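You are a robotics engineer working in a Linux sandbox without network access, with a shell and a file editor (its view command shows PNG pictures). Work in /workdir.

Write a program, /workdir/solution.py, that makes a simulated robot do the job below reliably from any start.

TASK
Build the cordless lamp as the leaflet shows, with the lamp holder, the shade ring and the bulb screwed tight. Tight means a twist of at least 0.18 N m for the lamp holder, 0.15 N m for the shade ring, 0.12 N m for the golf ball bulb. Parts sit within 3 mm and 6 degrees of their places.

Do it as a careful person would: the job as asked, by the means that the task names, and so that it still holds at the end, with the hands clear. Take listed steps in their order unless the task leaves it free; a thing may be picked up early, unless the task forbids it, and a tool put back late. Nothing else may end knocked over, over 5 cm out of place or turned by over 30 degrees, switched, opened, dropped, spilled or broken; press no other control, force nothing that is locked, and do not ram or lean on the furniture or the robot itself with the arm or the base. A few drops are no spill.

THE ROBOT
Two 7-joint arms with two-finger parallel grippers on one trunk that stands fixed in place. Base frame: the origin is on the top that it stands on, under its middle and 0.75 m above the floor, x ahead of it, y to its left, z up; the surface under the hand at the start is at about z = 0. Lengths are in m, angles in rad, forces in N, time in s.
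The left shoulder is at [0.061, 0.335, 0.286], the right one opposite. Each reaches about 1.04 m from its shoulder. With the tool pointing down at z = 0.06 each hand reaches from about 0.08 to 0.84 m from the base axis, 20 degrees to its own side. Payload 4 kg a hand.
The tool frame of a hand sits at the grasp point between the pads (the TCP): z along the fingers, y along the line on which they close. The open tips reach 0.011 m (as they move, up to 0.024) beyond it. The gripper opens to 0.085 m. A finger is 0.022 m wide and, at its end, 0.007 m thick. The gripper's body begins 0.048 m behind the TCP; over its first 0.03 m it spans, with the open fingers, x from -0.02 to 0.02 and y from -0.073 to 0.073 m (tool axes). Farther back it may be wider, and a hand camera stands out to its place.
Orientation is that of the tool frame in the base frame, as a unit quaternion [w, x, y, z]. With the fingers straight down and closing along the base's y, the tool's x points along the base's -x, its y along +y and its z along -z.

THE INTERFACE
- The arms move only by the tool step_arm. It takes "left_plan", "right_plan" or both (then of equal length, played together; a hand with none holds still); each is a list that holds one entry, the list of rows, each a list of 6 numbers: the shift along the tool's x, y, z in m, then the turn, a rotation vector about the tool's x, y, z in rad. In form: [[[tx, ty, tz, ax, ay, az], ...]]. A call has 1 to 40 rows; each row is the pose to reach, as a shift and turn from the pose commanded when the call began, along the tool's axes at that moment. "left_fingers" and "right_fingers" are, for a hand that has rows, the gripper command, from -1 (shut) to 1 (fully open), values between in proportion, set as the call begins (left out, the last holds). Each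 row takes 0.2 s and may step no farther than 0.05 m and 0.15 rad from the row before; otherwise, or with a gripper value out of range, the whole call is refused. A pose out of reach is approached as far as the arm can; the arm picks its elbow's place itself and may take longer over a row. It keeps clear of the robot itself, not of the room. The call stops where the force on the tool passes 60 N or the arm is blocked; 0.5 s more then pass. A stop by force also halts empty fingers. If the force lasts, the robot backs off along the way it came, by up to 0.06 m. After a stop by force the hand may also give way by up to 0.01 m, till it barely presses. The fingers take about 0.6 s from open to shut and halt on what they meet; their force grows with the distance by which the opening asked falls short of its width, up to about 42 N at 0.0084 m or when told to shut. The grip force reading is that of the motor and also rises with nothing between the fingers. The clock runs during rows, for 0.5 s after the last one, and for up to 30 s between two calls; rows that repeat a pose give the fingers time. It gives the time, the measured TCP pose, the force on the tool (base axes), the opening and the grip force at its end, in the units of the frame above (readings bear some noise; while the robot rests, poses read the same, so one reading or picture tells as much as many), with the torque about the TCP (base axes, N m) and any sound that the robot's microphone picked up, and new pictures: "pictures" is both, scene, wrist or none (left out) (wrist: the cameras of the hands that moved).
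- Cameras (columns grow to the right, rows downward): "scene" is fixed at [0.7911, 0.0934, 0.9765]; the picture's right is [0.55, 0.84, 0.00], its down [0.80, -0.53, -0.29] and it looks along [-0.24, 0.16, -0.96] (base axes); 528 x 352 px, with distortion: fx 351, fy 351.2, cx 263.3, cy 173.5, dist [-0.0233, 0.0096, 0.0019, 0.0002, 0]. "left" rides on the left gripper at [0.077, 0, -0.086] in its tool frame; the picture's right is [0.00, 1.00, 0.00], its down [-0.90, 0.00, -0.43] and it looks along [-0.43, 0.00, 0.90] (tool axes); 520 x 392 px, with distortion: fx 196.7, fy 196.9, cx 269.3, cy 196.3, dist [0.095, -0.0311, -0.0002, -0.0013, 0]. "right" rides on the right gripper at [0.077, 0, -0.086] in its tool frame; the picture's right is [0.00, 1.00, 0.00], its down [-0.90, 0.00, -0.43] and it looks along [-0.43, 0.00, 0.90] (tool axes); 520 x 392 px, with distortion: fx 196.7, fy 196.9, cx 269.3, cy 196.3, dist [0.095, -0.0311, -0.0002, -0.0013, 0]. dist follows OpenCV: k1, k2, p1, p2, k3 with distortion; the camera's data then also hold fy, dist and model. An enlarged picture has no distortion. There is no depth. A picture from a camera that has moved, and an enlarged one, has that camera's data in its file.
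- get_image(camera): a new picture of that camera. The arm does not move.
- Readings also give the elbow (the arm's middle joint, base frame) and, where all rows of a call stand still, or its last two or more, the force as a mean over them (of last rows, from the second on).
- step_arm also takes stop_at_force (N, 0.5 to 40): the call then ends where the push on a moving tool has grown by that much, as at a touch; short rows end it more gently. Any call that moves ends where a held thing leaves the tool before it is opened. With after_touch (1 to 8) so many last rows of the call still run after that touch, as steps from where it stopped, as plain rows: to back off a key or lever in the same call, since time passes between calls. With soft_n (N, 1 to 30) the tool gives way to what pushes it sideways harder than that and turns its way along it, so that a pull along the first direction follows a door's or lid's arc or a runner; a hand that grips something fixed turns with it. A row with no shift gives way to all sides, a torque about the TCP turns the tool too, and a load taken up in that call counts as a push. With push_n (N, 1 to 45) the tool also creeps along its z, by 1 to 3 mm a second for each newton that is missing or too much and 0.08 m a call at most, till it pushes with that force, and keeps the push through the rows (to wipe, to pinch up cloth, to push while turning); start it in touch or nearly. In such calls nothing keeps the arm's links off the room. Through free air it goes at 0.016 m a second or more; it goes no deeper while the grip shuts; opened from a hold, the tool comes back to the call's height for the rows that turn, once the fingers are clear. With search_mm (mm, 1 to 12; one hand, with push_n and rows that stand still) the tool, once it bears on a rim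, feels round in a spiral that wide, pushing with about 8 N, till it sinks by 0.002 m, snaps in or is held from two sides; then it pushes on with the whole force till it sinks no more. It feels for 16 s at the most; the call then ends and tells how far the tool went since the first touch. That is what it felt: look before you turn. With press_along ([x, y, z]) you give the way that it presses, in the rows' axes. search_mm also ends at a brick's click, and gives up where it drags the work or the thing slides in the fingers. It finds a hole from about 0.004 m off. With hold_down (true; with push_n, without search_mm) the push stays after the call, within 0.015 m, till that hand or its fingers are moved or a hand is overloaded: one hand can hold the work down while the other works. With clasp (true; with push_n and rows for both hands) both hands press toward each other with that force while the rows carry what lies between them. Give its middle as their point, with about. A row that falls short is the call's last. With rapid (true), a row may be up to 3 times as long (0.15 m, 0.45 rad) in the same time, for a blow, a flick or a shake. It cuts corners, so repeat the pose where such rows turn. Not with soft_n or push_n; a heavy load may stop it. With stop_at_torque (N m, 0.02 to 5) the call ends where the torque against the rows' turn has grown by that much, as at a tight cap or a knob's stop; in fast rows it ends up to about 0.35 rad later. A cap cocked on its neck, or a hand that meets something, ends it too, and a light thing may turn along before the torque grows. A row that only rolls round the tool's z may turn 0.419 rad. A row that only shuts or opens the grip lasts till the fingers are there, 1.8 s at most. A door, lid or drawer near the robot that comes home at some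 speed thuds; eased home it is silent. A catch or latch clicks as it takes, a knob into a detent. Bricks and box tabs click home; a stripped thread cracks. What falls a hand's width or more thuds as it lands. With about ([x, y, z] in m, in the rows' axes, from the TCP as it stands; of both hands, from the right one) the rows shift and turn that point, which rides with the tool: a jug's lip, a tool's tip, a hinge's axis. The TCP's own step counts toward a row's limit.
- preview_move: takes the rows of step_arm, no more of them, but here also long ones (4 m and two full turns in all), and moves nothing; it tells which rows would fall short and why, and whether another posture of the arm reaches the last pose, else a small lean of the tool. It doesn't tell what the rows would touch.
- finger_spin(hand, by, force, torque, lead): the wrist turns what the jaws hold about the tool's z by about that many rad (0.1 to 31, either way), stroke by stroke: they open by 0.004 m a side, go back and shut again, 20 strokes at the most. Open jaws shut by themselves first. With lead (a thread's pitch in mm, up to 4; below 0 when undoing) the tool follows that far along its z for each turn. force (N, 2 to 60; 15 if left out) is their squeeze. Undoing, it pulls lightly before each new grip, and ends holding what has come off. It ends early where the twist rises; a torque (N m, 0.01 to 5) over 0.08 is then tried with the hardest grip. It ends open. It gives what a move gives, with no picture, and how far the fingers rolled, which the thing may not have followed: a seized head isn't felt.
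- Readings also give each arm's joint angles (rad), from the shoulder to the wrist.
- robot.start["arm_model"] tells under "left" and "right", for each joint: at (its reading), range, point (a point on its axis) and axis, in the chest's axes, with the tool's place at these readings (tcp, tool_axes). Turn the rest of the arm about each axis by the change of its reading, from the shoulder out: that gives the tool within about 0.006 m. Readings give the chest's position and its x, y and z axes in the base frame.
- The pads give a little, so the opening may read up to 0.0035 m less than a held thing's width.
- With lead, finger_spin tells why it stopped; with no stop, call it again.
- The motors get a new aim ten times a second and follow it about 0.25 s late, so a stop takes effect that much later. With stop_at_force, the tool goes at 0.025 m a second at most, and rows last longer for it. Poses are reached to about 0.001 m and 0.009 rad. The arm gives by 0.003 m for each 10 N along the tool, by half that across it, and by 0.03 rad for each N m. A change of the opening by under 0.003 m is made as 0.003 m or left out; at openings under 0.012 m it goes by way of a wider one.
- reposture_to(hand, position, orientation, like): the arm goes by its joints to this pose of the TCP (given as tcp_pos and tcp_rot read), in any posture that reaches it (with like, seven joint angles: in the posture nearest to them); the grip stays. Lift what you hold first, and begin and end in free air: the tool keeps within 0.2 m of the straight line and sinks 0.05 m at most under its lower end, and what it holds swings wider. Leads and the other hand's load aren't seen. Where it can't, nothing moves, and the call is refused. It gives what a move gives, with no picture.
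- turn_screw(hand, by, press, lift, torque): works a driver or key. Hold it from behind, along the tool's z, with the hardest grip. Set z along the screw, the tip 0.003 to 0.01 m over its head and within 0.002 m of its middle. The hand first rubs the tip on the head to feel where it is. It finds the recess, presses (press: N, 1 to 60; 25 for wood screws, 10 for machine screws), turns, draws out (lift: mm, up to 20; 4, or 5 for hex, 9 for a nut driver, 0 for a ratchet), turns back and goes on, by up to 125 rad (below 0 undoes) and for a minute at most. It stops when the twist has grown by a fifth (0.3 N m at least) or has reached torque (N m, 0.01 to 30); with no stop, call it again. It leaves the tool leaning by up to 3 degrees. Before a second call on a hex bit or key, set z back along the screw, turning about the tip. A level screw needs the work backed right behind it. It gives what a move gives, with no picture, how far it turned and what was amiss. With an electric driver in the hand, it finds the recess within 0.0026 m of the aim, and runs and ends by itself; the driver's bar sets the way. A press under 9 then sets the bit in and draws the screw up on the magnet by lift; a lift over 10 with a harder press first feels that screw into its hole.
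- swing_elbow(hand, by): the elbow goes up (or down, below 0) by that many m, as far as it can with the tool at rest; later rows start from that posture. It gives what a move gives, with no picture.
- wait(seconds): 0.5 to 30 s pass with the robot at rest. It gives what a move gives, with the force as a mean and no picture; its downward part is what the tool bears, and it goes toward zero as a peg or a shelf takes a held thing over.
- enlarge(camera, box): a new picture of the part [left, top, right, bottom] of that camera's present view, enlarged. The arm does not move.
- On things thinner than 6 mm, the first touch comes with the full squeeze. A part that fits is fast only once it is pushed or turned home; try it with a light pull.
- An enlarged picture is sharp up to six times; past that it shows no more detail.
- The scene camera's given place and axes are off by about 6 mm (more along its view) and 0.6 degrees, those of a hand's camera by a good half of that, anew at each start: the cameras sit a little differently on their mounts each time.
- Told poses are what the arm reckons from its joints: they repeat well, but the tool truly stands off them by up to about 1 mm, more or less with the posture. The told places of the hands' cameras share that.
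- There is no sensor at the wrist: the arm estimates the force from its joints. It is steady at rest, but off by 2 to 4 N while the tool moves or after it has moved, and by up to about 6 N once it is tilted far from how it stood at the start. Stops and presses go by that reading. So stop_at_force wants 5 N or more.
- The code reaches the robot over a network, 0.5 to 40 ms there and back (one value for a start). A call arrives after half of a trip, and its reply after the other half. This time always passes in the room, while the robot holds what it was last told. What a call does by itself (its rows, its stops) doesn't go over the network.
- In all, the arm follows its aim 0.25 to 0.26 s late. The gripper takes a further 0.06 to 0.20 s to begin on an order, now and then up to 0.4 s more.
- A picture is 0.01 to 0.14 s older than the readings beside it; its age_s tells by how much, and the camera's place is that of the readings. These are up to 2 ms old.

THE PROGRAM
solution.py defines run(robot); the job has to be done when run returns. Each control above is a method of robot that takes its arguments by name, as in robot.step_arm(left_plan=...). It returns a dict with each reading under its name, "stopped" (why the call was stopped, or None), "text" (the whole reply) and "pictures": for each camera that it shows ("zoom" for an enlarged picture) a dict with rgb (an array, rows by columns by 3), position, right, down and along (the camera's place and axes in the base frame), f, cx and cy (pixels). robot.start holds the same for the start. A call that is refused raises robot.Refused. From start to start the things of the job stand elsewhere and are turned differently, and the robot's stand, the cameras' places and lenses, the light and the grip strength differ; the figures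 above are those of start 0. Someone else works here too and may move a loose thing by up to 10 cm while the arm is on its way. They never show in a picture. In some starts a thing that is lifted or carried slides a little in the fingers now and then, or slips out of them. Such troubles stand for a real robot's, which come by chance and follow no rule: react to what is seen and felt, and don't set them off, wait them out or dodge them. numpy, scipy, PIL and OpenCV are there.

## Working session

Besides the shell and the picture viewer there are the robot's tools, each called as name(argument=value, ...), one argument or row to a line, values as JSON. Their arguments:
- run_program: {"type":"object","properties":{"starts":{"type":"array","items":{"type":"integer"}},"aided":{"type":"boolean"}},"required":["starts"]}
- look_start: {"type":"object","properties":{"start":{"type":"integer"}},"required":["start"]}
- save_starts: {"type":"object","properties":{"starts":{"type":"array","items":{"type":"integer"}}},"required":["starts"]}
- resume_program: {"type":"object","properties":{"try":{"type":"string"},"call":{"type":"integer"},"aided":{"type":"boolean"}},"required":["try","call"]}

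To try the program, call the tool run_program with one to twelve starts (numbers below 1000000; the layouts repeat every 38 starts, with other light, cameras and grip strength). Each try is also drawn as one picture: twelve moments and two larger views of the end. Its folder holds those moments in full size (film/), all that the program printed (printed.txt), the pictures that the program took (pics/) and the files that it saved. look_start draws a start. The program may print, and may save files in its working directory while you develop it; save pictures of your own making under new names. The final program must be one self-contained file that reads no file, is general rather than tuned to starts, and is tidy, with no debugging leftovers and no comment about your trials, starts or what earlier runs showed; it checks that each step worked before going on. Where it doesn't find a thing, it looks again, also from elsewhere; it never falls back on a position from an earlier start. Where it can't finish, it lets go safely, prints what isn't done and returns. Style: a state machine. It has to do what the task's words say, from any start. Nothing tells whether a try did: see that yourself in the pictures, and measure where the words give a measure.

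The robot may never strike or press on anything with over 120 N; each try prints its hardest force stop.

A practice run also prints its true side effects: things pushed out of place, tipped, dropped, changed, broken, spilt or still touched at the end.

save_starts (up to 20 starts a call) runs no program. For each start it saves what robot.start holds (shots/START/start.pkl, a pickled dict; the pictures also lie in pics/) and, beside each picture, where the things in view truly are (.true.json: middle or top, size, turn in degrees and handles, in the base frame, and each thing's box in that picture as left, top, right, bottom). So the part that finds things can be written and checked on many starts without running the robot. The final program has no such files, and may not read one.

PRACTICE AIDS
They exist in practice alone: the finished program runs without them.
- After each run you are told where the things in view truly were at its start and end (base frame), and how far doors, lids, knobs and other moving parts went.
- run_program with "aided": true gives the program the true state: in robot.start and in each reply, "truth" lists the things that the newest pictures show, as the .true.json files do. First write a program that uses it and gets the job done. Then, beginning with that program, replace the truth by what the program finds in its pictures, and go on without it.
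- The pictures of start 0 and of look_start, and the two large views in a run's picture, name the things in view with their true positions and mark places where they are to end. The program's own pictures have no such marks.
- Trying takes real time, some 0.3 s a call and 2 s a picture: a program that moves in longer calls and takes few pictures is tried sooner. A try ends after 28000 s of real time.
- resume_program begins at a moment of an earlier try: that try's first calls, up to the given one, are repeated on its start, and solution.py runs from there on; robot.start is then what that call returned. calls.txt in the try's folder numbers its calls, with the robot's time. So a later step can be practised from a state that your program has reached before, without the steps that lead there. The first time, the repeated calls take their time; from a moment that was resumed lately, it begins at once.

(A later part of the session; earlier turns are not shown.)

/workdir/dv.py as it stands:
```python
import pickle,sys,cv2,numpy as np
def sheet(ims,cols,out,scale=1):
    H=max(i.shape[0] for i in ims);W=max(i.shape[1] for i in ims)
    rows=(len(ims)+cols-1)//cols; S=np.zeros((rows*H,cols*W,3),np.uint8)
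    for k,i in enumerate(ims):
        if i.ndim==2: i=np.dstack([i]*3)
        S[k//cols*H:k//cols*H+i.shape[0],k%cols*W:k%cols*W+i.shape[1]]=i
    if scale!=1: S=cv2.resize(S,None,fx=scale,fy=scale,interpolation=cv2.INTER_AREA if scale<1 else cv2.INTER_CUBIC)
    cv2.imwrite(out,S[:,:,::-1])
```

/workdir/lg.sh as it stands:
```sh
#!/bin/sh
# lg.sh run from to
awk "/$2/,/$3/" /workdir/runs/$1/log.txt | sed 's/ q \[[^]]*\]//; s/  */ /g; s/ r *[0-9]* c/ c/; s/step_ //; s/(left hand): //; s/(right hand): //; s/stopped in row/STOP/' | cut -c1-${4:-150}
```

run_program(
  starts=[0,12,21,1,2,3,4,5,6,7,9,10],
  aided=true,
)

```text
start 0: the program ran to its end; ended at 1029 s after 530 calls; force stops 0; side effects: none; picture: runs/021_start0/film.png
truly, at the start (base frame, m): lamp base middle [0.379, 0.162, 0.114], turned -77.0 degrees; foot collar middle [0.606, 0.118, 0.014], turned 122.0 degrees; large crystal ball middle [0.521, -0.123, 0.031], turned -3.0 degrees; spacer middle [0.654, -0.013, 0.011], turned -53.0 degrees; medium crystal ball middle [0.559, -0.038, 0.027], turned 119.0 degrees; spacer middle [0.442, 0.021, 0.011], turned 122.0 degrees; small crystal ball middle [0.497, 0.049, 0.022], turned -94.0 degrees; neck sleeve middle [0.711, 0.014, 0.017], turned -153.0 degrees; drum shade middle [0.287, 0.378, 0.05], turned 122.0 degrees; lamp holder middle [0.462, 0.393, 0.034], turned 122.0 degrees; shade ring middle [0.371, 0.466, 0.013], turned -161.0 degrees; golf ball bulb middle [0.313, 0.494, 0.022], turned -59.0 degrees; cordless lamp leaflet middle [0.196, 0.035, 0.133], turned 121.0 degrees; lamp stem tray middle [0.561, 0.001, 0.008], turned 122.0 degrees; lamp shade tray middle [0.334, 0.408, 0.012], turned 122.0 degrees
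truly, at the end (base frame, m): lamp base middle [0.379, 0.161, 0.114], turned -91.0 degrees; foot collar middle [0.38, 0.16, 0.029], turned 43.0 degrees; large crystal ball middle [0.379, 0.161, 0.064], turned -56.0 degrees; medium crystal ball middle [0.379, 0.162, 0.123], turned 76.0 degrees; spacer middle [0.379, 0.162, 0.096], turned 162.0 degrees; small crystal ball middle [0.379, 0.16, 0.174], turned -102.0 degrees; neck sleeve middle [0.38, 0.161, 0.203], turned 40.0 degrees; drum shade middle [0.38, 0.16, 0.262], turned -110.0 degrees; lamp holder middle [0.379, 0.161, 0.244], turned -86.0 degrees; shade ring middle [0.379, 0.161, 0.26], turned -128.0 degrees; golf ball bulb middle [0.379, 0.161, 0.282], turned 105.0 degrees
The lamp is built.
done 11 sim 1029.4 real 2147 again {'10:FIND': 4, '10:GRASP': 4, '10:SET_DOWN': 3}

start 12: the program ran to its end; ended at 1060 s after 548 calls; force stops 0; side effects: none; picture: runs/021_start12/film.png
truly, at the start (base frame, m): lamp base middle [0.335, -0.301, 0.114], turned -116.0 degrees; foot collar middle [0.356, -0.532, 0.014], turned 46.0 degrees; large crystal ball middle [0.1, -0.478, 0.031], turned 156.0 degrees; spacer middle [0.249, -0.644, 0.011], turned 46.0 degrees; medium crystal ball middle [0.207, -0.562, 0.027], turned -132.0 degrees; spacer middle [0.222, -0.397, 0.011], turned 46.0 degrees; small crystal ball middle [0.473, -0.406, 0.017], turned -150.0 degrees; neck sleeve middle [0.285, -0.616, 0.017], turned 58.0 degrees; drum shade middle [0.529, -0.159, 0.05], turned 50.0 degrees; lamp holder middle [0.596, -0.32, 0.034], turned 50.0 degrees; shade ring middle [0.628, -0.259, 0.013], turned -163.0 degrees; golf ball bulb middle [0.715, -0.172, 0.022], turned -133.0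 degrees; teal shorts middle [0.651, 0.102, 0.036], its own corners (two of the hem, then the upper outer ends) [[0.589, 0.098, 0.006], [0.678, 0.031, 0.006], [0.673, 0.003, 0.03], [0.555, 0.071, 0.01]], the middle of its top edge [0.703, 0.034, 0.05], 19% lying open; lamp shade tray middle [0.571, -0.195, 0.012], turned 50.0 degrees; cordless lamp leaflet middle [0.24, -0.075, 0.133], turned 38.0 degrees; lamp stem tray middle [0.232, -0.517, 0.008], turned 46.0 degrees
truly, at the end (base frame, m): lamp base middle [0.334, -0.302, 0.114], turned -121.0 degrees; large crystal ball middle [0.334, -0.303, 0.064], turned 129.0 degrees; medium crystal ball middle [0.335, -0.303, 0.123], turned 148.0 degrees; small crystal ball middle [0.334, -0.303, 0.174], turned -135.0 degrees; neck sleeve middle [0.335, -0.303, 0.203], turned -66.0 degrees; drum shade middle [0.335, -0.301, 0.262], turned 2.0 degrees; lamp holder middle [0.334, -0.302, 0.244], turned 111.0 degrees; shade ring middle [0.334, -0.302, 0.26], turned 159.0 degrees; golf ball bulb middle [0.334, -0.302, 0.282], turned -117.0 degrees
The lamp is built.
done 11 sim 1059.8 real 2210 again {'2:ALIGN': 2, '2:LOWER': 2, '8:FIND': 2, '8:GRASP': 2, '8:RECOVER': 1, '10:FIND': 2, '10:GRASP': 2, '10:SET_DOWN': 1}

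start 21: the program ran to its end; ended at 1115 s after 495 calls; force stops 0; side effects: none; picture: runs/021_start21/film.png
truly, at the start (base frame, m): lamp base middle [0.514, -0.324, 0.114], turned 13.0 degrees; foot collar middle [0.574, -0.562, 0.014], turned 50.0 degrees; large crystal ball middle [0.335, -0.519, 0.031], turned 159.0 degrees; spacer middle [0.493, -0.647, 0.011], turned 60.0 degrees; medium crystal ball middle [0.458, -0.572, 0.027], turned -165.0 degrees; spacer middle [0.431, -0.437, 0.011], turned 50.0 degrees; small crystal ball middle [0.519, -0.511, 0.022], turned -7.0 degrees; neck sleeve middle [0.495, -0.708, 0.017], turned 48.0 degrees; drum shade middle [0.693, -0.154, 0.05], turned 55.0 degrees; lamp holder middle [0.774, -0.309, 0.034], turned 55.0 degrees; shade ring middle [0.854, -0.244, 0.013], turned -5.0 degrees; golf ball bulb middle [0.898, -0.175, 0.023], turned -153.0 degrees; lamp stem tray middle [0.449, -0.556, 0.008], turned 50.0 degrees; cordless lamp leaflet middle [0.357, -0.143, 0.133], turned 63.0 degrees
truly, at the end (base frame, m): lamp base middle [0.513, -0.328, 0.114], turned -37.0 degrees; foot collar middle [0.512, -0.329, 0.029], turned -145.0 degrees; large crystal ball middle [0.512, -0.329, 0.064], turned -22.0 degrees; spacer middle [0.512, -0.329, 0.151], turned -147.0 degrees; medium crystal ball middle [0.512, -0.329, 0.123], turned -8.0 degrees; spacer middle [0.512, -0.329, 0.096], turned -15.0 degrees; small crystal ball middle [0.512, -0.329, 0.174], turned 157.0 degrees; neck sleeve middle [0.512, -0.329, 0.203], turned 138.0 degrees; drum shade middle [0.693, -0.154, 0.05], turned 55.0 degrees; lamp holder middle [0.513, -0.328, 0.244], turned -175.0 degrees; shade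 ring middle [0.854, -0.244, 0.013], turned -5.0 degrees; golf ball bulb middle [0.898, -0.173, 0.023], turned -158.0 degrees
Not done: lamp holder, shade, shade ring, bulb
done 7 sim 1114.6 real 2172 again {'7:FIND': 5, '7:SURVEY': 3}

start 1: the program ran to its end; ended at 1008 s after 540 calls; force stops 0; side effects: none; picture: runs/021_start1/film.png
truly, at the start (base frame, m): lamp base middle [0.437, 0.277, 0.114], turned -133.0 degrees; foot collar middle [0.611, 0.257, 0.014], turned 136.0 degrees; large crystal ball middle [0.534, 0.068, 0.031], turned 136.0 degrees; spacer middle [0.642, 0.165, 0.011], turned -8.0 degrees; medium crystal ball middle [0.584, -0.006, 0.027], turned -148.0 degrees; spacer middle [0.476, 0.123, 0.011], turned 136.0 degrees; small crystal ball middle [0.514, 0.164, 0.022], turned 69.0 degrees; neck sleeve middle [0.697, 0.181, 0.017], turned 86.0 degrees; drum shade middle [0.237, 0.43, 0.05], turned 136.0 degrees; lamp holder middle [0.402, 0.487, 0.034], turned 136.0 degrees; shade ring middle [0.357, 0.536, 0.013], turned -53.0 degrees; golf ball bulb middle [0.276, 0.555, 0.023], turned -139.0 degrees; cordless lamp leaflet middle [0.209, 0.076, 0.133], turned 132.0 degrees; lamp shade tray middle [0.275, 0.47, 0.012], turned 136.0 degrees; lamp stem tray middle [0.596, 0.133, 0.008], turned 136.0 degrees
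truly, at the end (base frame, m): lamp base middle [0.437, 0.278, 0.114], turned -135.0 degrees; foot collar middle [0.437, 0.277, 0.029], turned 93.0 degrees; large crystal ball middle [0.437, 0.279, 0.064], turned 142.0 degrees; medium crystal ball middle [0.436, 0.279, 0.123], turned -173.0 degrees; spacer middle [0.437, 0.277, 0.096], turned 98.0 degrees; small crystal ball middle [0.437, 0.278, 0.174], turned 92.0 degrees; neck sleeve middle [0.436, 0.278, 0.203], turned -167.0 degrees; drum shade middle [0.437, 0.277, 0.262], turned -31.0 degrees; lamp holder middle [0.437, 0.278, 0.244], turned 153.0 degrees; shade ring middle [0.437, 0.278, 0.26], turned 44.0 degrees; golf ball bulb middle [0.437, 0.278, 0.282], turned -23.0 degrees
The lamp is built.
done 11 sim 1007.8 real 2181 again {'1:FIND': 2, '1:GRASP': 2, '1:RECOVER': 1, '10:ALIGN': 2, '10:LOWER': 2}

start 2: the program ran to its end; ended at 924 s after 513 calls; force stops 0; side effects: none; picture: runs/021_start2/film.png
truly, at the start (base frame, m): lamp base middle [0.46, 0.26, 0.114], turned 103.0 degrees; foot collar middle [0.654, 0.213, 0.014], turned 129.0 degrees; large crystal ball middle [0.605, -0.023, 0.031], turned 70.0 degrees; spacer middle [0.718, 0.137, 0.011], turned 169.0 degrees; medium crystal ball middle [0.655, 0.121, 0.027], turned 126.0 degrees; spacer middle [0.503, 0.099, 0.011], turned 129.0 degrees; small crystal ball middle [0.604, 0.175, 0.022], turned 46.0 degrees; neck sleeve middle [0.698, 0.08, 0.017], turned 142.0 degrees; drum shade middle [0.288, 0.435, 0.05], turned -171.0 degrees; lamp holder middle [0.478, 0.482, 0.034], turned 131.0 degrees; shade ring middle [0.412, 0.58, 0.013], turned 146.0 degrees; golf ball bulb middle [0.375, 0.649, 0.023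], turned 171.0 degrees; storm peg middle [0.606, -0.626, 0.243], turned -150.0 degrees; storm peg middle [0.644, -0.673, 0.243], turned -135.0 degrees; parcel label middle [0.607, -0.626, 0.125], turned -141.0 degrees; peg tray middle [0.662, -0.696, 0.237], turned -141.0 degrees
truly, at the end (base frame, m): lamp base middle [0.451, 0.255, 0.114], turned 65.0 degrees; foot collar middle [0.452, 0.255, 0.029], turned 40.0 degrees; large crystal ball middle [0.452, 0.255, 0.064], turned -17.0 degrees; spacer middle [0.452, 0.255, 0.151], turned 87.0 degrees; medium crystal ball middle [0.452, 0.255, 0.123], turned 61.0 degrees; spacer middle [0.452, 0.256, 0.096], turned 112.0 degrees; small crystal ball middle [0.452, 0.255, 0.174], turned -17.0 degrees; neck sleeve middle [0.452, 0.255, 0.203], turned 78.0 degrees; drum shade middle [0.451, 0.254, 0.262], turned -50.0 degrees; lamp holder middle [0.451, 0.255, 0.244], turned 23.0 degrees; shade ring middle [0.451, 0.255, 0.26], turned -25.0 degrees; golf ball bulb middle [0.451, 0.255, 0.282], turned -63.0 degrees
The lamp is built.
done 11 sim 923.9 real 2082 again {'10:FIND': 2, '10:GRASP': 2}

start 3: the program ran to its end; ended at 484 s after 244 calls; force stops 0; side effects: none; picture: runs/021_start3/film.png
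truly, at the start (base frame, m): lamp base middle [0.466, 0.222, 0.114], turned 24.0 degrees; foot collar middle [0.621, 0.123, 0.014], turned 121.0 degrees; large crystal ball middle [0.481, -0.072, 0.031], turned -107.0 degrees; spacer middle [0.674, 0.026, 0.011], turned 131.0 degrees; medium crystal ball middle [0.582, -0.042, 0.027], turned -164.0 degrees; spacer middle [0.457, 0.028, 0.011], turned 121.0 degrees; small crystal ball middle [0.544, 0.058, 0.022], turned 121.0 degrees; neck sleeve middle [0.682, -0.075, 0.012], turned -169.0 degrees; drum shade middle [0.298, 0.395, 0.05], turned 64.0 degrees; lamp holder middle [0.491, 0.394, 0.034], turned 121.0 degrees; shade ring middle [0.449, 0.462, 0.013], turned 121.0 degrees; golf ball bulb middle [0.386, 0.552, 0.022], turned -48.0 degrees; storm peg middle [0.47, -0.703, 0.243], turned -158.0 degrees; parcel label middle [0.471, -0.704, 0.125], turned -149.0 degrees; peg tray middle [0.517, -0.78, 0.237], turned -149.0 degrees; label feeder middle [0.484, -0.726, 0.088], turned -149.0 degrees
truly, at the end (base frame, m): lamp base middle [0.466, 0.222, 0.114], turned 24.0 degrees; foot collar middle [0.466, 0.223, 0.029], turned 78.0 degrees; large crystal ball middle [0.466, 0.223, 0.064], turned -79.0 degrees; spacer middle [0.466, 0.223, 0.151], turned 96.0 degrees; medium crystal ball middle [0.466, 0.223, 0.124], turned 138.0 degrees; spacer middle [0.466, 0.223, 0.096], turned 85.0 degrees; small crystal ball middle [0.466, 0.223, 0.174], turned 126.0 degrees; neck sleeve middle [0.682, -0.075, 0.012], turned -169.0 degrees; drum shade middle [0.298, 0.395, 0.05], turned 64.0 degrees; lamp holder middle [0.491, 0.394, 0.034], turned 121.0 degrees; shade ring middle [0.449, 0.462, 0.013], turned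 121.0 degrees; golf ball bulb middle [0.386, 0.552, 0.022], turned -48.0 degrees
Not done: neck sleeve, lamp holder, shade, shade ring, bulb
done 6 sim 484.3 real 1002 again {'6:FIND': 10, '6:GRASP': 9}

start 4: the program ran to its end; ended at 554 s after 281 calls; force stops 0; side effects: none; picture: runs/021_start4/film.png
truly, at the start (base frame, m): lamp base middle [0.49, -0.403, 0.114], turned 1.0 degrees; foot collar middle [0.451, -0.605, 0.014], turned 39.0 degrees; large crystal ball middle [0.21, -0.528, 0.031], turned 117.0 degrees; spacer middle [0.315, -0.688, 0.011], turned -174.0 degrees; medium crystal ball middle [0.324, -0.597, 0.027], turned 82.0 degrees; spacer middle [0.336, -0.454, 0.011], turned 39.0 degrees; small crystal ball middle [0.377, -0.536, 0.022], turned 39.0 degrees; neck sleeve middle [0.404, -0.678, 0.017], turned -82.0 degrees; drum shade middle [0.693, -0.255, 0.05], turned 63.0 degrees; lamp holder middle [0.707, -0.421, 0.034], turned 36.0 degrees; shade ring middle [0.772, -0.374, 0.013], turned 36.0 degrees; golf ball bulb middle [0.836, -0.327, 0.032], turned 36.0 degrees; cordless lamp leaflet middle [0.369, -0.152, 0.133], turned 33.0 degrees; lamp stem tray middle [0.33, -0.574, 0.008], turned 39.0 degrees
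truly, at the end (base frame, m): lamp base middle [0.49, -0.403, 0.114], turned 1.0 degrees; foot collar middle [0.49, -0.403, 0.029], turned -114.0 degrees; large crystal ball middle [0.49, -0.404, 0.064], turned 58.0 degrees; medium crystal ball middle [0.49, -0.404, 0.124], turned -43.0 degrees; spacer middle [0.491, -0.404, 0.096], turned 19.0 degrees; small crystal ball middle [0.49, -0.404, 0.174], turned 33.0 degrees; neck sleeve middle [0.49, -0.404, 0.203], turned 72.0 degrees; drum shade middle [0.693, -0.255, 0.05], turned 63.0 degrees; lamp holder middle [0.49, -0.403, 0.25], turned 58.0 degrees; shade ring middle [0.772, -0.374, 0.013], turned 36.0 degrees; golf ball bulb middle [0.836, -0.327, 0.032], turned 36.0 degrees
Not done: lamp holder, shade, shade ring, bulb
done 7 sim 554.2 real 1076 again {'4:FIND': 2, '4:GRASP': 2, '4:SET_DOWN': 1, '7:SCREW': 10}

start 5: the program ran to its end; ended at 931 s after 491 calls; force stops 0; side effects: none; picture: runs/021_start5/film.png
truly, at the start (base frame, m): lamp base middle [0.393, 0.227, 0.114], turned -162.0 degrees; foot collar middle [0.609, 0.246, 0.014], turned 137.0 degrees; large crystal ball middle [0.534, 0.056, 0.031], turned 137.0 degrees; spacer middle [0.723, 0.14, 0.011], turned 137.0 degrees; medium crystal ball middle [0.674, 0.102, 0.027], turned -95.0 degrees; spacer middle [0.476, 0.11, 0.011], turned 137.0 degrees; small crystal ball middle [0.585, 0.163, 0.022], turned 4.0 degrees; neck sleeve middle [0.8, 0.129, 0.012], turned 171.0 degrees; drum shade middle [0.239, 0.444, 0.05], turned 38.0 degrees; lamp holder middle [0.403, 0.472, 0.034], turned 136.0 degrees; shade ring middle [0.34, 0.541, 0.013], turned -157.0 degrees; golf ball bulb middle [0.288, 0.583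, 0.032], turned 136.0 degrees; cordless lamp leaflet middle [0.221, 0.084, 0.133], turned 135.0 degrees; lamp shade tray middle [0.276, 0.455, 0.012], turned 136.0 degrees; lamp stem tray middle [0.596, 0.121, 0.008], turned 137.0 degrees
truly, at the end (base frame, m): lamp base middle [0.392, 0.226, 0.114], turned -173.0 degrees; foot collar middle [0.393, 0.227, 0.029], turned 63.0 degrees; large crystal ball middle [0.393, 0.227, 0.064], turned 91.0 degrees; spacer middle [0.393, 0.227, 0.151], turned 62.0 degrees; medium crystal ball middle [0.393, 0.227, 0.123], turned -149.0 degrees; spacer middle [0.393, 0.227, 0.096], turned -84.0 degrees; small crystal ball middle [0.393, 0.227, 0.174], turned 129.0 degrees; neck sleeve middle [0.393, 0.227, 0.203], turned 81.0 degrees; drum shade middle [0.393, 0.226, 0.262], turned -68.0 degrees; lamp holder middle [0.392, 0.226, 0.244], turned 176.0 degrees; shade ring middle [0.392, 0.226, 0.26], turned 141.0 degrees; golf ball bulb middle [0.392, 0.226, 0.282], turned 55.0 degrees
The lamp is built.
done 11 sim 931.0 real 2030 again {}

start 6: the program ran to its end; ended at 982 s after 531 calls; force stops 0; side effects: none; picture: runs/021_start6/film.png
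truly, at the start (base frame, m): lamp base middle [0.446, 0.233, 0.114], turned -112.0 degrees; foot collar middle [0.642, 0.202, 0.014], turned 131.0 degrees; large crystal ball middle [0.563, 0.042, 0.031], turned -51.0 degrees; spacer middle [0.677, 0.092, 0.011], turned -17.0 degrees; medium crystal ball middle [0.576, -0.046, 0.027], turned -64.0 degrees; spacer middle [0.494, 0.082, 0.011], turned 131.0 degrees; small crystal ball middle [0.593, 0.16, 0.022], turned -33.0 degrees; neck sleeve middle [0.711, 0.176, 0.017], turned -15.0 degrees; drum shade middle [0.274, 0.423, 0.05], turned -115.0 degrees; lamp holder middle [0.454, 0.457, 0.034], turned 134.0 degrees; shade ring middle [0.421, 0.507, 0.013], turned -111.0 degrees; golf ball bulb middle [0.317, 0.598, 0.024], turned -43.0 degrees; cordless lamp leaflet middle [0.241, 0.061, 0.133], turned 125.0 degrees; lamp shade tray middle [0.327, 0.446, 0.012], turned 134.0 degrees; lamp stem tray middle [0.614, 0.08, 0.008], turned 131.0 degrees
truly, at the end (base frame, m): lamp base middle [0.447, 0.234, 0.114], turned -145.0 degrees; foot collar middle [0.447, 0.234, 0.029], turned 72.0 degrees; large crystal ball middle [0.447, 0.234, 0.064], turned -67.0 degrees; medium crystal ball middle [0.447, 0.234, 0.123], turned -102.0 degrees; small crystal ball middle [0.447, 0.234, 0.174], turned -79.0 degrees; neck sleeve middle [0.447, 0.234, 0.203], turned 173.0 degrees; drum shade middle [0.447, 0.233, 0.262], turned -46.0 degrees; lamp holder middle [0.447, 0.234, 0.244], turned -106.0 degrees; shade ring middle [0.447, 0.234, 0.26], turned 164.0 degrees; golf ball bulb middle [0.447, 0.234, 0.282], turned -74.0 degrees
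The lamp is built.
done 11 sim 981.8 real 2134 again {'9:FIND': 3, '10:FIND': 3, '10:GRASP': 3, '10:ALIGN': 2, '10:SET_DOWN': 1}

start 7: the program ran to its end; ended at 1182 s after 603 calls; force stops 0; side effects: twin bulb is still touched; picture: runs/021_start7/film.png
truly, at the start (base frame, m): lamp base middle [0.384, -0.321, 0.114], turned 60.0 degrees; foot collar middle [0.373, -0.509, 0.014], turned 52.0 degrees; large crystal ball middle [0.162, -0.43, 0.031], turned 175.0 degrees; spacer middle [0.278, -0.607, 0.011], turned -27.0 degrees; medium crystal ball middle [0.102, -0.505, 0.027], turned 65.0 degrees; spacer middle [0.227, -0.387, 0.011], turned 52.0 degrees; small crystal ball middle [0.26, -0.466, 0.022], turned -131.0 degrees; neck sleeve middle [0.284, -0.699, 0.012], turned -134.0 degrees; drum shade middle [0.549, -0.095, 0.05], turned 50.0 degrees; lamp holder middle [0.582, -0.279, 0.034], turned 52.0 degrees; shade ring middle [0.632, -0.216, 0.013], turned 52.0 degrees; golf ball bulb middle [0.689, -0.122, 0.023], turned -136.0 degrees; lamp stem tray middle [0.248, -0.506, 0.008], turned 52.0 degrees; lamp shade tray middle [0.553, -0.155, 0.012], turned 52.0 degrees; teal shorts middle [0.606, 0.151, 0.036], its own corners (two of the hem, then the upper outer ends) [[0.543, 0.141, 0.006], [0.639, 0.083, 0.006], [0.636, 0.054, 0.03], [0.513, 0.111, 0.01]], the middle of its top edge [0.664, 0.088, 0.05], 19% lying open; cordless lamp leaflet middle [0.214, -0.084, 0.133], turned 50.0 degrees
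truly, at the end (base frame, m): lamp base middle [0.383, -0.325, 0.114], turned 57.0 degrees; foot collar middle [0.384, -0.324, 0.029], turned -77.0 degrees; medium crystal ball middle [0.383, -0.325, 0.123], turned 35.0 degrees; small crystal ball middle [0.383, -0.325, 0.174], turned 113.0 degrees; drum shade middle [0.382, -0.326, 0.262], turned 66.0 degrees; lamp holder middle [0.383, -0.325, 0.244], turned 101.0 degrees; shade ring middle [0.383, -0.325, 0.26], turned 27.0 degrees; golf ball bulb middle [0.341, -0.139, 0.052], turned 177.0 degrees; cordless lamp leaflet middle [0.214, -0.084, 0.133], turned 50.0 degrees; lamp shade tray middle [0.553, -0.155, 0.012], turned 52.0 degrees; lamp stem tray middle [0.248, -0.506, 0.008], turned 52.0 degrees; teal shorts middle [0.606, 0.151, 0.036], its own corners (two of the hem, then the upper outer ends) [[0.543, 0.141, 0.006], [0.639, 0.083, 0.006], [0.636, 0.054, 0.03], [0.513, 0.111, 0.01]], the middle of its top edge [0.664, 0.088, 0.05], 19% lying open
Not done: bulb
done 10 sim 1181.7 real 2388 again {'1:FIND': 2, '1:GRASP': 2, '2:ALIGN': 2, '2:LOWER': 2, '7:ALIGN': 5, '10:FIND': 5, '10:GRASP': 4, '10:SET_DOWN': 2}

start 9: the program ran to its end; ended at 1099 s after 598 calls; force stops 0; side effects: none; picture: runs/021_start9/film.png
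truly, at the start (base frame, m): lamp base middle [0.54, 0.324, 0.114], turned 96.0 degrees; foot collar middle [0.708, 0.285, 0.014], turned 132.0 degrees; large crystal ball middle [0.663, 0.027, 0.031], turned 19.0 degrees; spacer middle [0.772, 0.163, 0.011], turned -103.0 degrees; medium crystal ball middle [0.698, 0.139, 0.027], turned -166.0 degrees; spacer middle [0.563, 0.162, 0.011], turned 132.0 degrees; small crystal ball middle [0.604, 0.21, 0.022], turned -12.0 degrees; neck sleeve middle [0.891, 0.159, 0.012], turned -135.0 degrees; drum shade middle [0.351, 0.489, 0.05], turned 132.0 degrees; lamp holder middle [0.52, 0.532, 0.034], turned 132.0 degrees; shade ring middle [0.495, 0.587, 0.013], turned 17.0 degrees; golf ball bulb middle [0.412, 0.616, 0.023], turned -63.0 degrees; cordless lamp leaflet middle [0.303, 0.128, 0.133], turned 129.0 degrees; lamp shade tray middle [0.392, 0.526, 0.012], turned 132.0 degrees; lamp stem tray middle [0.683, 0.162, 0.008], turned 132.0 degrees; teal shorts middle [0.101, 0.632, 0.036], its own corners (two of the hem, then the upper outer ends) [[0.1, 0.569, 0.006], [0.174, 0.652, 0.006], [0.202, 0.645, 0.03], [0.124, 0.533, 0.01]], the middle of its top edge [0.174, 0.678, 0.05], 19% lying open
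truly, at the end (base frame, m): lamp base middle [0.535, 0.316, 0.114], turned 75.0 degrees; foot collar middle [0.534, 0.316, 0.029], turned 93.0 degrees; large crystal ball middle [0.535, 0.316, 0.064], turned -4.0 degrees; medium crystal ball middle [0.535, 0.316, 0.123], turned 168.0 degrees; small crystal ball middle [0.535, 0.316, 0.174], turned -116.0 degrees; neck sleeve middle [0.535, 0.316, 0.203], turned 135.0 degrees; drum shade middle [0.534, 0.314, 0.262], turned -164.0 degrees; lamp holder middle [0.535, 0.316, 0.244], turned 56.0 degrees; shade ring middle [0.535, 0.316, 0.26], turned -9.0 degrees; golf ball bulb middle [0.535, 0.315, 0.282], turned -80.0 degrees
The lamp is built.
done 11 sim 1098.6 real 2299 again {'10:FIND': 6, '10:GRASP': 6, '10:SET_DOWN': 5, '10:ALIGN': 2}

start 10: the program ran to its end; ended at 870 s after 450 calls; force stops 0; side effects: none; picture: runs/021_start10/film.png
truly, at the start (base frame, m): lamp base middle [0.49, -0.355, 0.114], turned -114.0 degrees; foot collar middle [0.522, -0.58, 0.014], turned 48.0 degrees; large crystal ball middle [0.33, -0.51, 0.031], turned 48.0 degrees; spacer middle [0.418, -0.696, 0.011], turned 48.0 degrees; medium crystal ball middle [0.388, -0.603, 0.027], turned -52.0 degrees; spacer middle [0.383, -0.45, 0.011], turned 48.0 degrees; small crystal ball middle [0.483, -0.528, 0.022], turned -164.0 degrees; neck sleeve middle [0.457, -0.606, 0.017], turned -172.0 degrees; drum shade middle [0.689, -0.191, 0.05], turned 43.0 degrees; lamp holder middle [0.736, -0.359, 0.034], turned 43.0 degrees; shade ring middle [0.766, -0.286, 0.013], turned -116.0 degrees; golf ball bulb middle [0.889, -0.264, 0.023], turned 101.0 degrees; cordless lamp leaflet middle [0.366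, -0.147, 0.133], turned 42.0 degrees; lamp stem tray middle [0.397, -0.57, 0.008], turned 48.0 degrees
truly, at the end (base frame, m): lamp base middle [0.491, -0.355, 0.114], turned -116.0 degrees; foot collar middle [0.492, -0.355, 0.029], turned 64.0 degrees; large crystal ball middle [0.491, -0.355, 0.064], turned -81.0 degrees; medium crystal ball middle [0.491, -0.355, 0.123], turned 171.0 degrees; spacer middle [0.49, -0.355, 0.096], turned 42.0 degrees; small crystal ball middle [0.491, -0.354, 0.174], turned 39.0 degrees; neck sleeve middle [0.49, -0.355, 0.203], turned 9.0 degrees; drum shade middle [0.492, -0.356, 0.262], turned -112.0 degrees; lamp holder middle [0.491, -0.355, 0.244], turned -46.0 degrees; shade ring middle [0.491, -0.355, 0.26], turned 137.0 degrees; golf ball bulb middle [0.613, -0.23, 0.023], turned 179.0 degrees
Not done: bulb
done 10 sim 870.2 real 1787 again {'8:FIND': 2, '8:GRASP': 2, '10:SET_DOWN': 1}
```

```bash
cd /workdir && ./lg.sh 021_start21 'STATE screw lamp holder' 'STATE survey' 170 | grep -v "^\[[ 0-9.c]*\] [0-9]* {" | head -50; echo; ./lg.sh 021_start4 'STATE screw lamp holder' 'STATE give' 170 | head -20
```

```text
[ 522.4 c265] STATE screw lamp holder 7
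[ 527.2 c268] fit lamp holder 0.67 moved [-0.1 -1.8 -0.1] at [ 514. -323.9 249.9] err [-0. 1.1 -0.1] tilt 0.0/0
[ 536.4 c273] TWIST -0.01 at 3.20 [3.2 0.001 0. ]
[ 545.1 c277] TWIST 0.06 at 6.40 [3.2 0.001 0. ]
[ 553.8 c281] TWIST 0.03 at 9.60 [3.2 0.001 0. ]
[ 562.2 c285] TWIST 0.02 at 12.80 [3.2 0.001 0. ]
[ 570.7 c289] TWIST -0.10 at 16.00 [3.2 0.001 0. ]
[ 579.3 c293] TWIST -0.06 at 19.20 [3.2 0.001 0. ]
[ 587.8 c297] TWIST 0.02 at 22.40 [3.2 0.001 0. ]
[ 596.6 c301] TWIST 0.01 at 24.88 [2.483 0.001 0. ]
[ 601.6 c304] TWIST -0.01 at 25.13 [0.25 0. 0. ]
[ 606.6 c307] TWIST 0.06 at 25.38 [0.25 0. 0. ]
[ 611.9 c310] TWIST -0.03 at 25.63 [0.25 0. 0. ]
[ 619.1 c314] TWIST -0.08 at 25.88 [0.25 0. 0. ]
[ 623.4 c317] TWIST 0.02 at 26.13 [0.25 0. 0. ]
[ 627.5 c320] TWIST 0.05 at 26.38 [0.25 0. 0. ]
[ 631.7 c323] TWIST 0.06 at 27.38 [1. 0. 0.]
[ 636.0 c326] TWIST 0.12 at 28.38 [1. 0. 0.]
[ 641.5 c330] TWIST 0.11 at 28.63 [0.25 0. 0.001]
[ 646.9 c334] TWIST 0.38 at 28.88 [0.25 0. 0.002]
[ 648.8 c337] fit lamp holder 0.36 moved [-0.7 -3.7 -0. ] at [ 513.3 -327.7 244. ] err [ 0.3 1.3 -0. ] tilt 0.0/0
[ 648.8 c337] STATE check lamp holder 7
[ 648.8 c337] TRAVEL FAILED [ 415.3 -430.9 343.7]
[ 648.8 c337] TRAVEL FAILED [ 513.4 -309.8 419.8]
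[ 648.8 c337] TRAVEL FAILED [ 404.5 -326.8 382.3]
[ 648.8 c337] STATE find lamp holder 7
[ 648.8 c337] STATE survey lamp holder 7

[ 550.0 c280] STATE screw lamp holder 7
[ 550.0 c280] TRAVEL FAILED [ 490.3 -402. 312.9]
[ 550.0 c280] STATE screw lamp holder 7
[ 550.0 c280] TRAVEL FAILED [ 490.3 -402. 312.9]
[ 550.0 c280] STATE screw lamp holder 7
[ 550.0 c280] TRAVEL FAILED [ 490.3 -402. 312.9]
[ 550.0 c280] STATE screw lamp holder 7
[ 550.0 c280] TRAVEL FAILED [ 490.3 -402. 312.9]
[ 550.0 c280] STATE screw lamp holder 7
[ 550.0 c280] TRAVEL FAILED [ 490.3 -402. 312.9]
[ 550.0 c280] STATE screw lamp holder 7
[ 550.0 c280] TRAVEL FAILED [ 490.3 -402. 312.9]
[ 550.0 c280] STATE screw lamp holder 7
[ 550.0 c280] TRAVEL FAILED [ 490.3 -402. 312.9]
[ 550.0 c280] STATE screw lamp holder 7
[ 550.0 c280] TRAVEL FAILED [ 490.3 -402. 312.9]
[ 550.0 c280] STATE screw lamp holder 7
[ 550.0 c280] TRAVEL FAILED [ 490.3 -402. 312.9]
[ 550.0 c280] STATE give_up lamp holder 7
```

```bash
cd /workdir && ./lg.sh 021_start3 'STATE find neck' 'STATE give' 170 | head -30; cat vd.py
```

```text
[ 397.2 c207] STATE find neck sleeve 6
[ 401.6 c208] 19 {} p [582.2 -5.6 368.7] F [-0.6 1.6 -2.4] Mz -0.09 w 48.4 0.0 
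[ 402.7 c209] 1 {'fingers': 1.0} p [582.2 -5.6 368.6] F [-0.6 1.6 -2.4] Mz -0.07 w 85.0 0.0 
[ 402.7 c210] saw neck sleeve 0.78 at [682.3 -72.9 15. ] err [0.3 2.1 3. ] tilt 0.2/0
[ 402.7 c211] STATE grasp neck sleeve 6
[ 402.7 c211] grasp none
[ 402.7 c211] grasp none
[ 402.7 c211] STATE find neck sleeve 6
[ 410.5 c212] 7 {} p [591.9 -5.1 383.3] F [ 0.4 0.6 -2.6] Mz 0.04 w 85.0 0.1 
[ 411.2 c213] 1 {'fingers': 1.0} p [591.9 -5.1 383.4] F [ 0.4 0.6 -2.5] Mz 0.04 w 85.0 0.0 
[ 411.2 c214] saw neck sleeve 0.81 at [682.4 -72.8 15. ] err [0.4 2.2 3. ] tilt 0.1/0
[ 411.2 c215] STATE grasp neck sleeve 6
[ 411.2 c215] grasp none
[ 411.2 c215] grasp none
[ 411.2 c215] STATE find neck sleeve 6
[ 419.1 c216] 7 {} p [590. -51. 369.1] F [-1.3 2. -1.2] Mz -0.08 w 85.0 0.2 
[ 419.8 c217] 1 {'fingers': 1.0} p [590.1 -51. 368.8] F [-1.2 2. -1.1] Mz -0.09 w 85.0 0.1 
[ 419.8 c218] saw neck sleeve 0.81 at [682.6 -73.3 14.9] err [0.6 1.7 2.9] tilt 0.2/0
[ 419.8 c219] STATE grasp neck sleeve 6
[ 419.8 c219] grasp none
[ 419.8 c219] grasp none
[ 419.8 c219] STATE find neck sleeve 6
[ 428.3 c220] 8 {} p [609.3 26.6 368.8] F [ 1.4 0.4 -2. ] Mz -0.06 w 85.0 0.1 
[ 429.0 c221] 1 {'fingers': 1.0} p [609.3 26.5 368.7] F [ 1.4 0.4 -2. ] Mz -0.06 w 85.0 0.0 
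[ 429.0 c222] saw neck sleeve 0.83 at [682.4 -72.5 15. ] err [0.4 2.5 3. ] tilt 0.1/0
[ 429.0 c223] STATE grasp neck sleeve 6
[ 429.0 c223] grasp none
[ 429.0 c223] grasp none
[ 429.0 c223] STATE find neck sleeve 6
[ 436.9 c224] 8 {} p [536.6 -10. 369.4] F [-0.1 1.4 -2. ] Mz -0.14 w 85.0 0.2 
exec(''.join(open(f'src/p{i}.py').read() for i in range(5)))
from dv import *
import json,glob,time
np.set_printoptions(precision=2,suppress=True,linewidth=200)
KINDS={'foot collar':COLLAR,'large crystal ball':LARGE_BALL,'medium crystal ball':MEDIUM_BALL,'small crystal ball':SMALL_BALL,'spacer':SPACER,'neck sleeve':SLEEVE,'lamp holder':HOLDER,'shade ring':RING,'golf ball bulb':BULB,'drum shade':SHADE,'lamp base':BASE}
def told(pic): return Pose(np.array(pic['position']),np.column_stack([pic['right'],pic['down'],pic['along']]))
def mk(pic): return View(pic,told(pic))
def draw(view,things,k=1,im=None):
    im=cv2.resize(view.rgb,None,fx=k,fy=k,interpolation=cv2.INTER_CUBIC) if im is None else im
    for t in things:
        P,n,w=edges_of(t,view)
        for u,ww in zip(view.project(P),w):
            cv2.circle(im,tuple(int(round(v)) for v in (u+.5)*k-.5),1 if k>1 else 0,(255,0,0) if ww>.6 else (0,0,255),-1)
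        u=view.project(t.middle)*k
        cv2.putText(im,f'{t.kind.name[:9]} {t.score:.2f}',(int(np.clip(u[0]-30,0,im.shape[1]-110)),int(np.clip(u[1]-t.kind.radius/view.pixel_size(t.middle)*k-4,12,im.shape[0]))),0,0.45,(255,255,0),1)
    return im
import pickle,sys
BYNAME={k.name:k for k in [*KINDS.values(),ROD_TIP,HOLDER_TOP,ROD,TOUCH_DOT]}
def thing(p):
    if p is None: return None
    k=BYNAME.get(p[0]) or tube('peg',p[4]*2000,24); return Thing(k,Pose(p[1],p[2]),p[3])
def load(run): return pickle.load(open(f'runs/{run}/dev.pkl','rb'))
def restore(D,i):
    class R: pass
    r=R(); r.start=dict(D['start']); r.start['pictures']=pickle.load(open('shots/0/start.pkl','rb'))['pictures']
    j=Job(r); s=D['snap'][i]
    j.axis,j.dot,j.done=s['axis'],s['dot'],s['done']; j.arm=j.arms[s['side']=='right']; a=j.arm
    a.mount_error=Pose(*s['err']); a.mount=Pose(*s['mount']); a.q=s['q']; a.pose=a.aim=Pose(*s['pose'])
    j.loose=[thing(p) for p in s['loose']]; j.held=thing(s['held']); j.width=s.get('width',0); o=j.arms[s['side']!='right']; o.pose=Pose(o.chain.shoulder*[1,1.17,1]+[.19,0,.16],np.eye(3))
    if s['target']: j.target=next((t for t in j.loose if np.allclose(t.pose.p,s['target'][1])),thing(s['target']))
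    j.terrain.labels=cv2.imdecode(s['labels'],0); j.terrain.scanned=cv2.imdecode(s['scanned'],0)>0; j.terrain.rebuild()
    return j
def review(r):
    rgb=cv2.imdecode(r['png'],1); return View(dict(rgb=rgb,f=r['f'][0],fy=r['f'][1],cx=r['c'][0],cy=r['c'][1]),Pose(*r['frame']))
def mapim(j,extra=()):
    t=j.terrain
    im=np.array([[0,0,0],[200,150,90],[60,160,80],[120,120,200]],np.uint8)[t.labels]; im[~t.scanned]//=2; im[t.layers[0][1]<0]=(90,0,0); im[t.layers[2][1]<0]=(255,255,0)
    im=cv2.resize(im,None,fx=2,fy=2,interpolation=0)
    for x,y,a,b,top in j.planner().tubes:
        c=(np.array([x,y])-t.CORNER)/t.CELL*2; cv2.circle(im,(int(c[1]),int(c[0])),int(b/t.CELL*2),(255,255,255),1)
    ys,xs=np.nonzero(t.table); return np.ascontiguousarray(im[max(ys.min()*2-60,0):ys.max()*2+60,max(xs.min()*2-60,0):xs.max()*2+60][::-1,::-1])
def ov(run,out='v/a.png',lo=0,hi=9999,tag='',cols=4,scale=1.0):
    fs=[f for f in sorted(glob.glob(f'runs/{run}/o*{tag}.jpg')) if lo<=int(f.split('/o')[-1][:4])<=hi]
    sheet([cv2.imread(f)[...,::-1] for f in fs],cols,out,scale)
```

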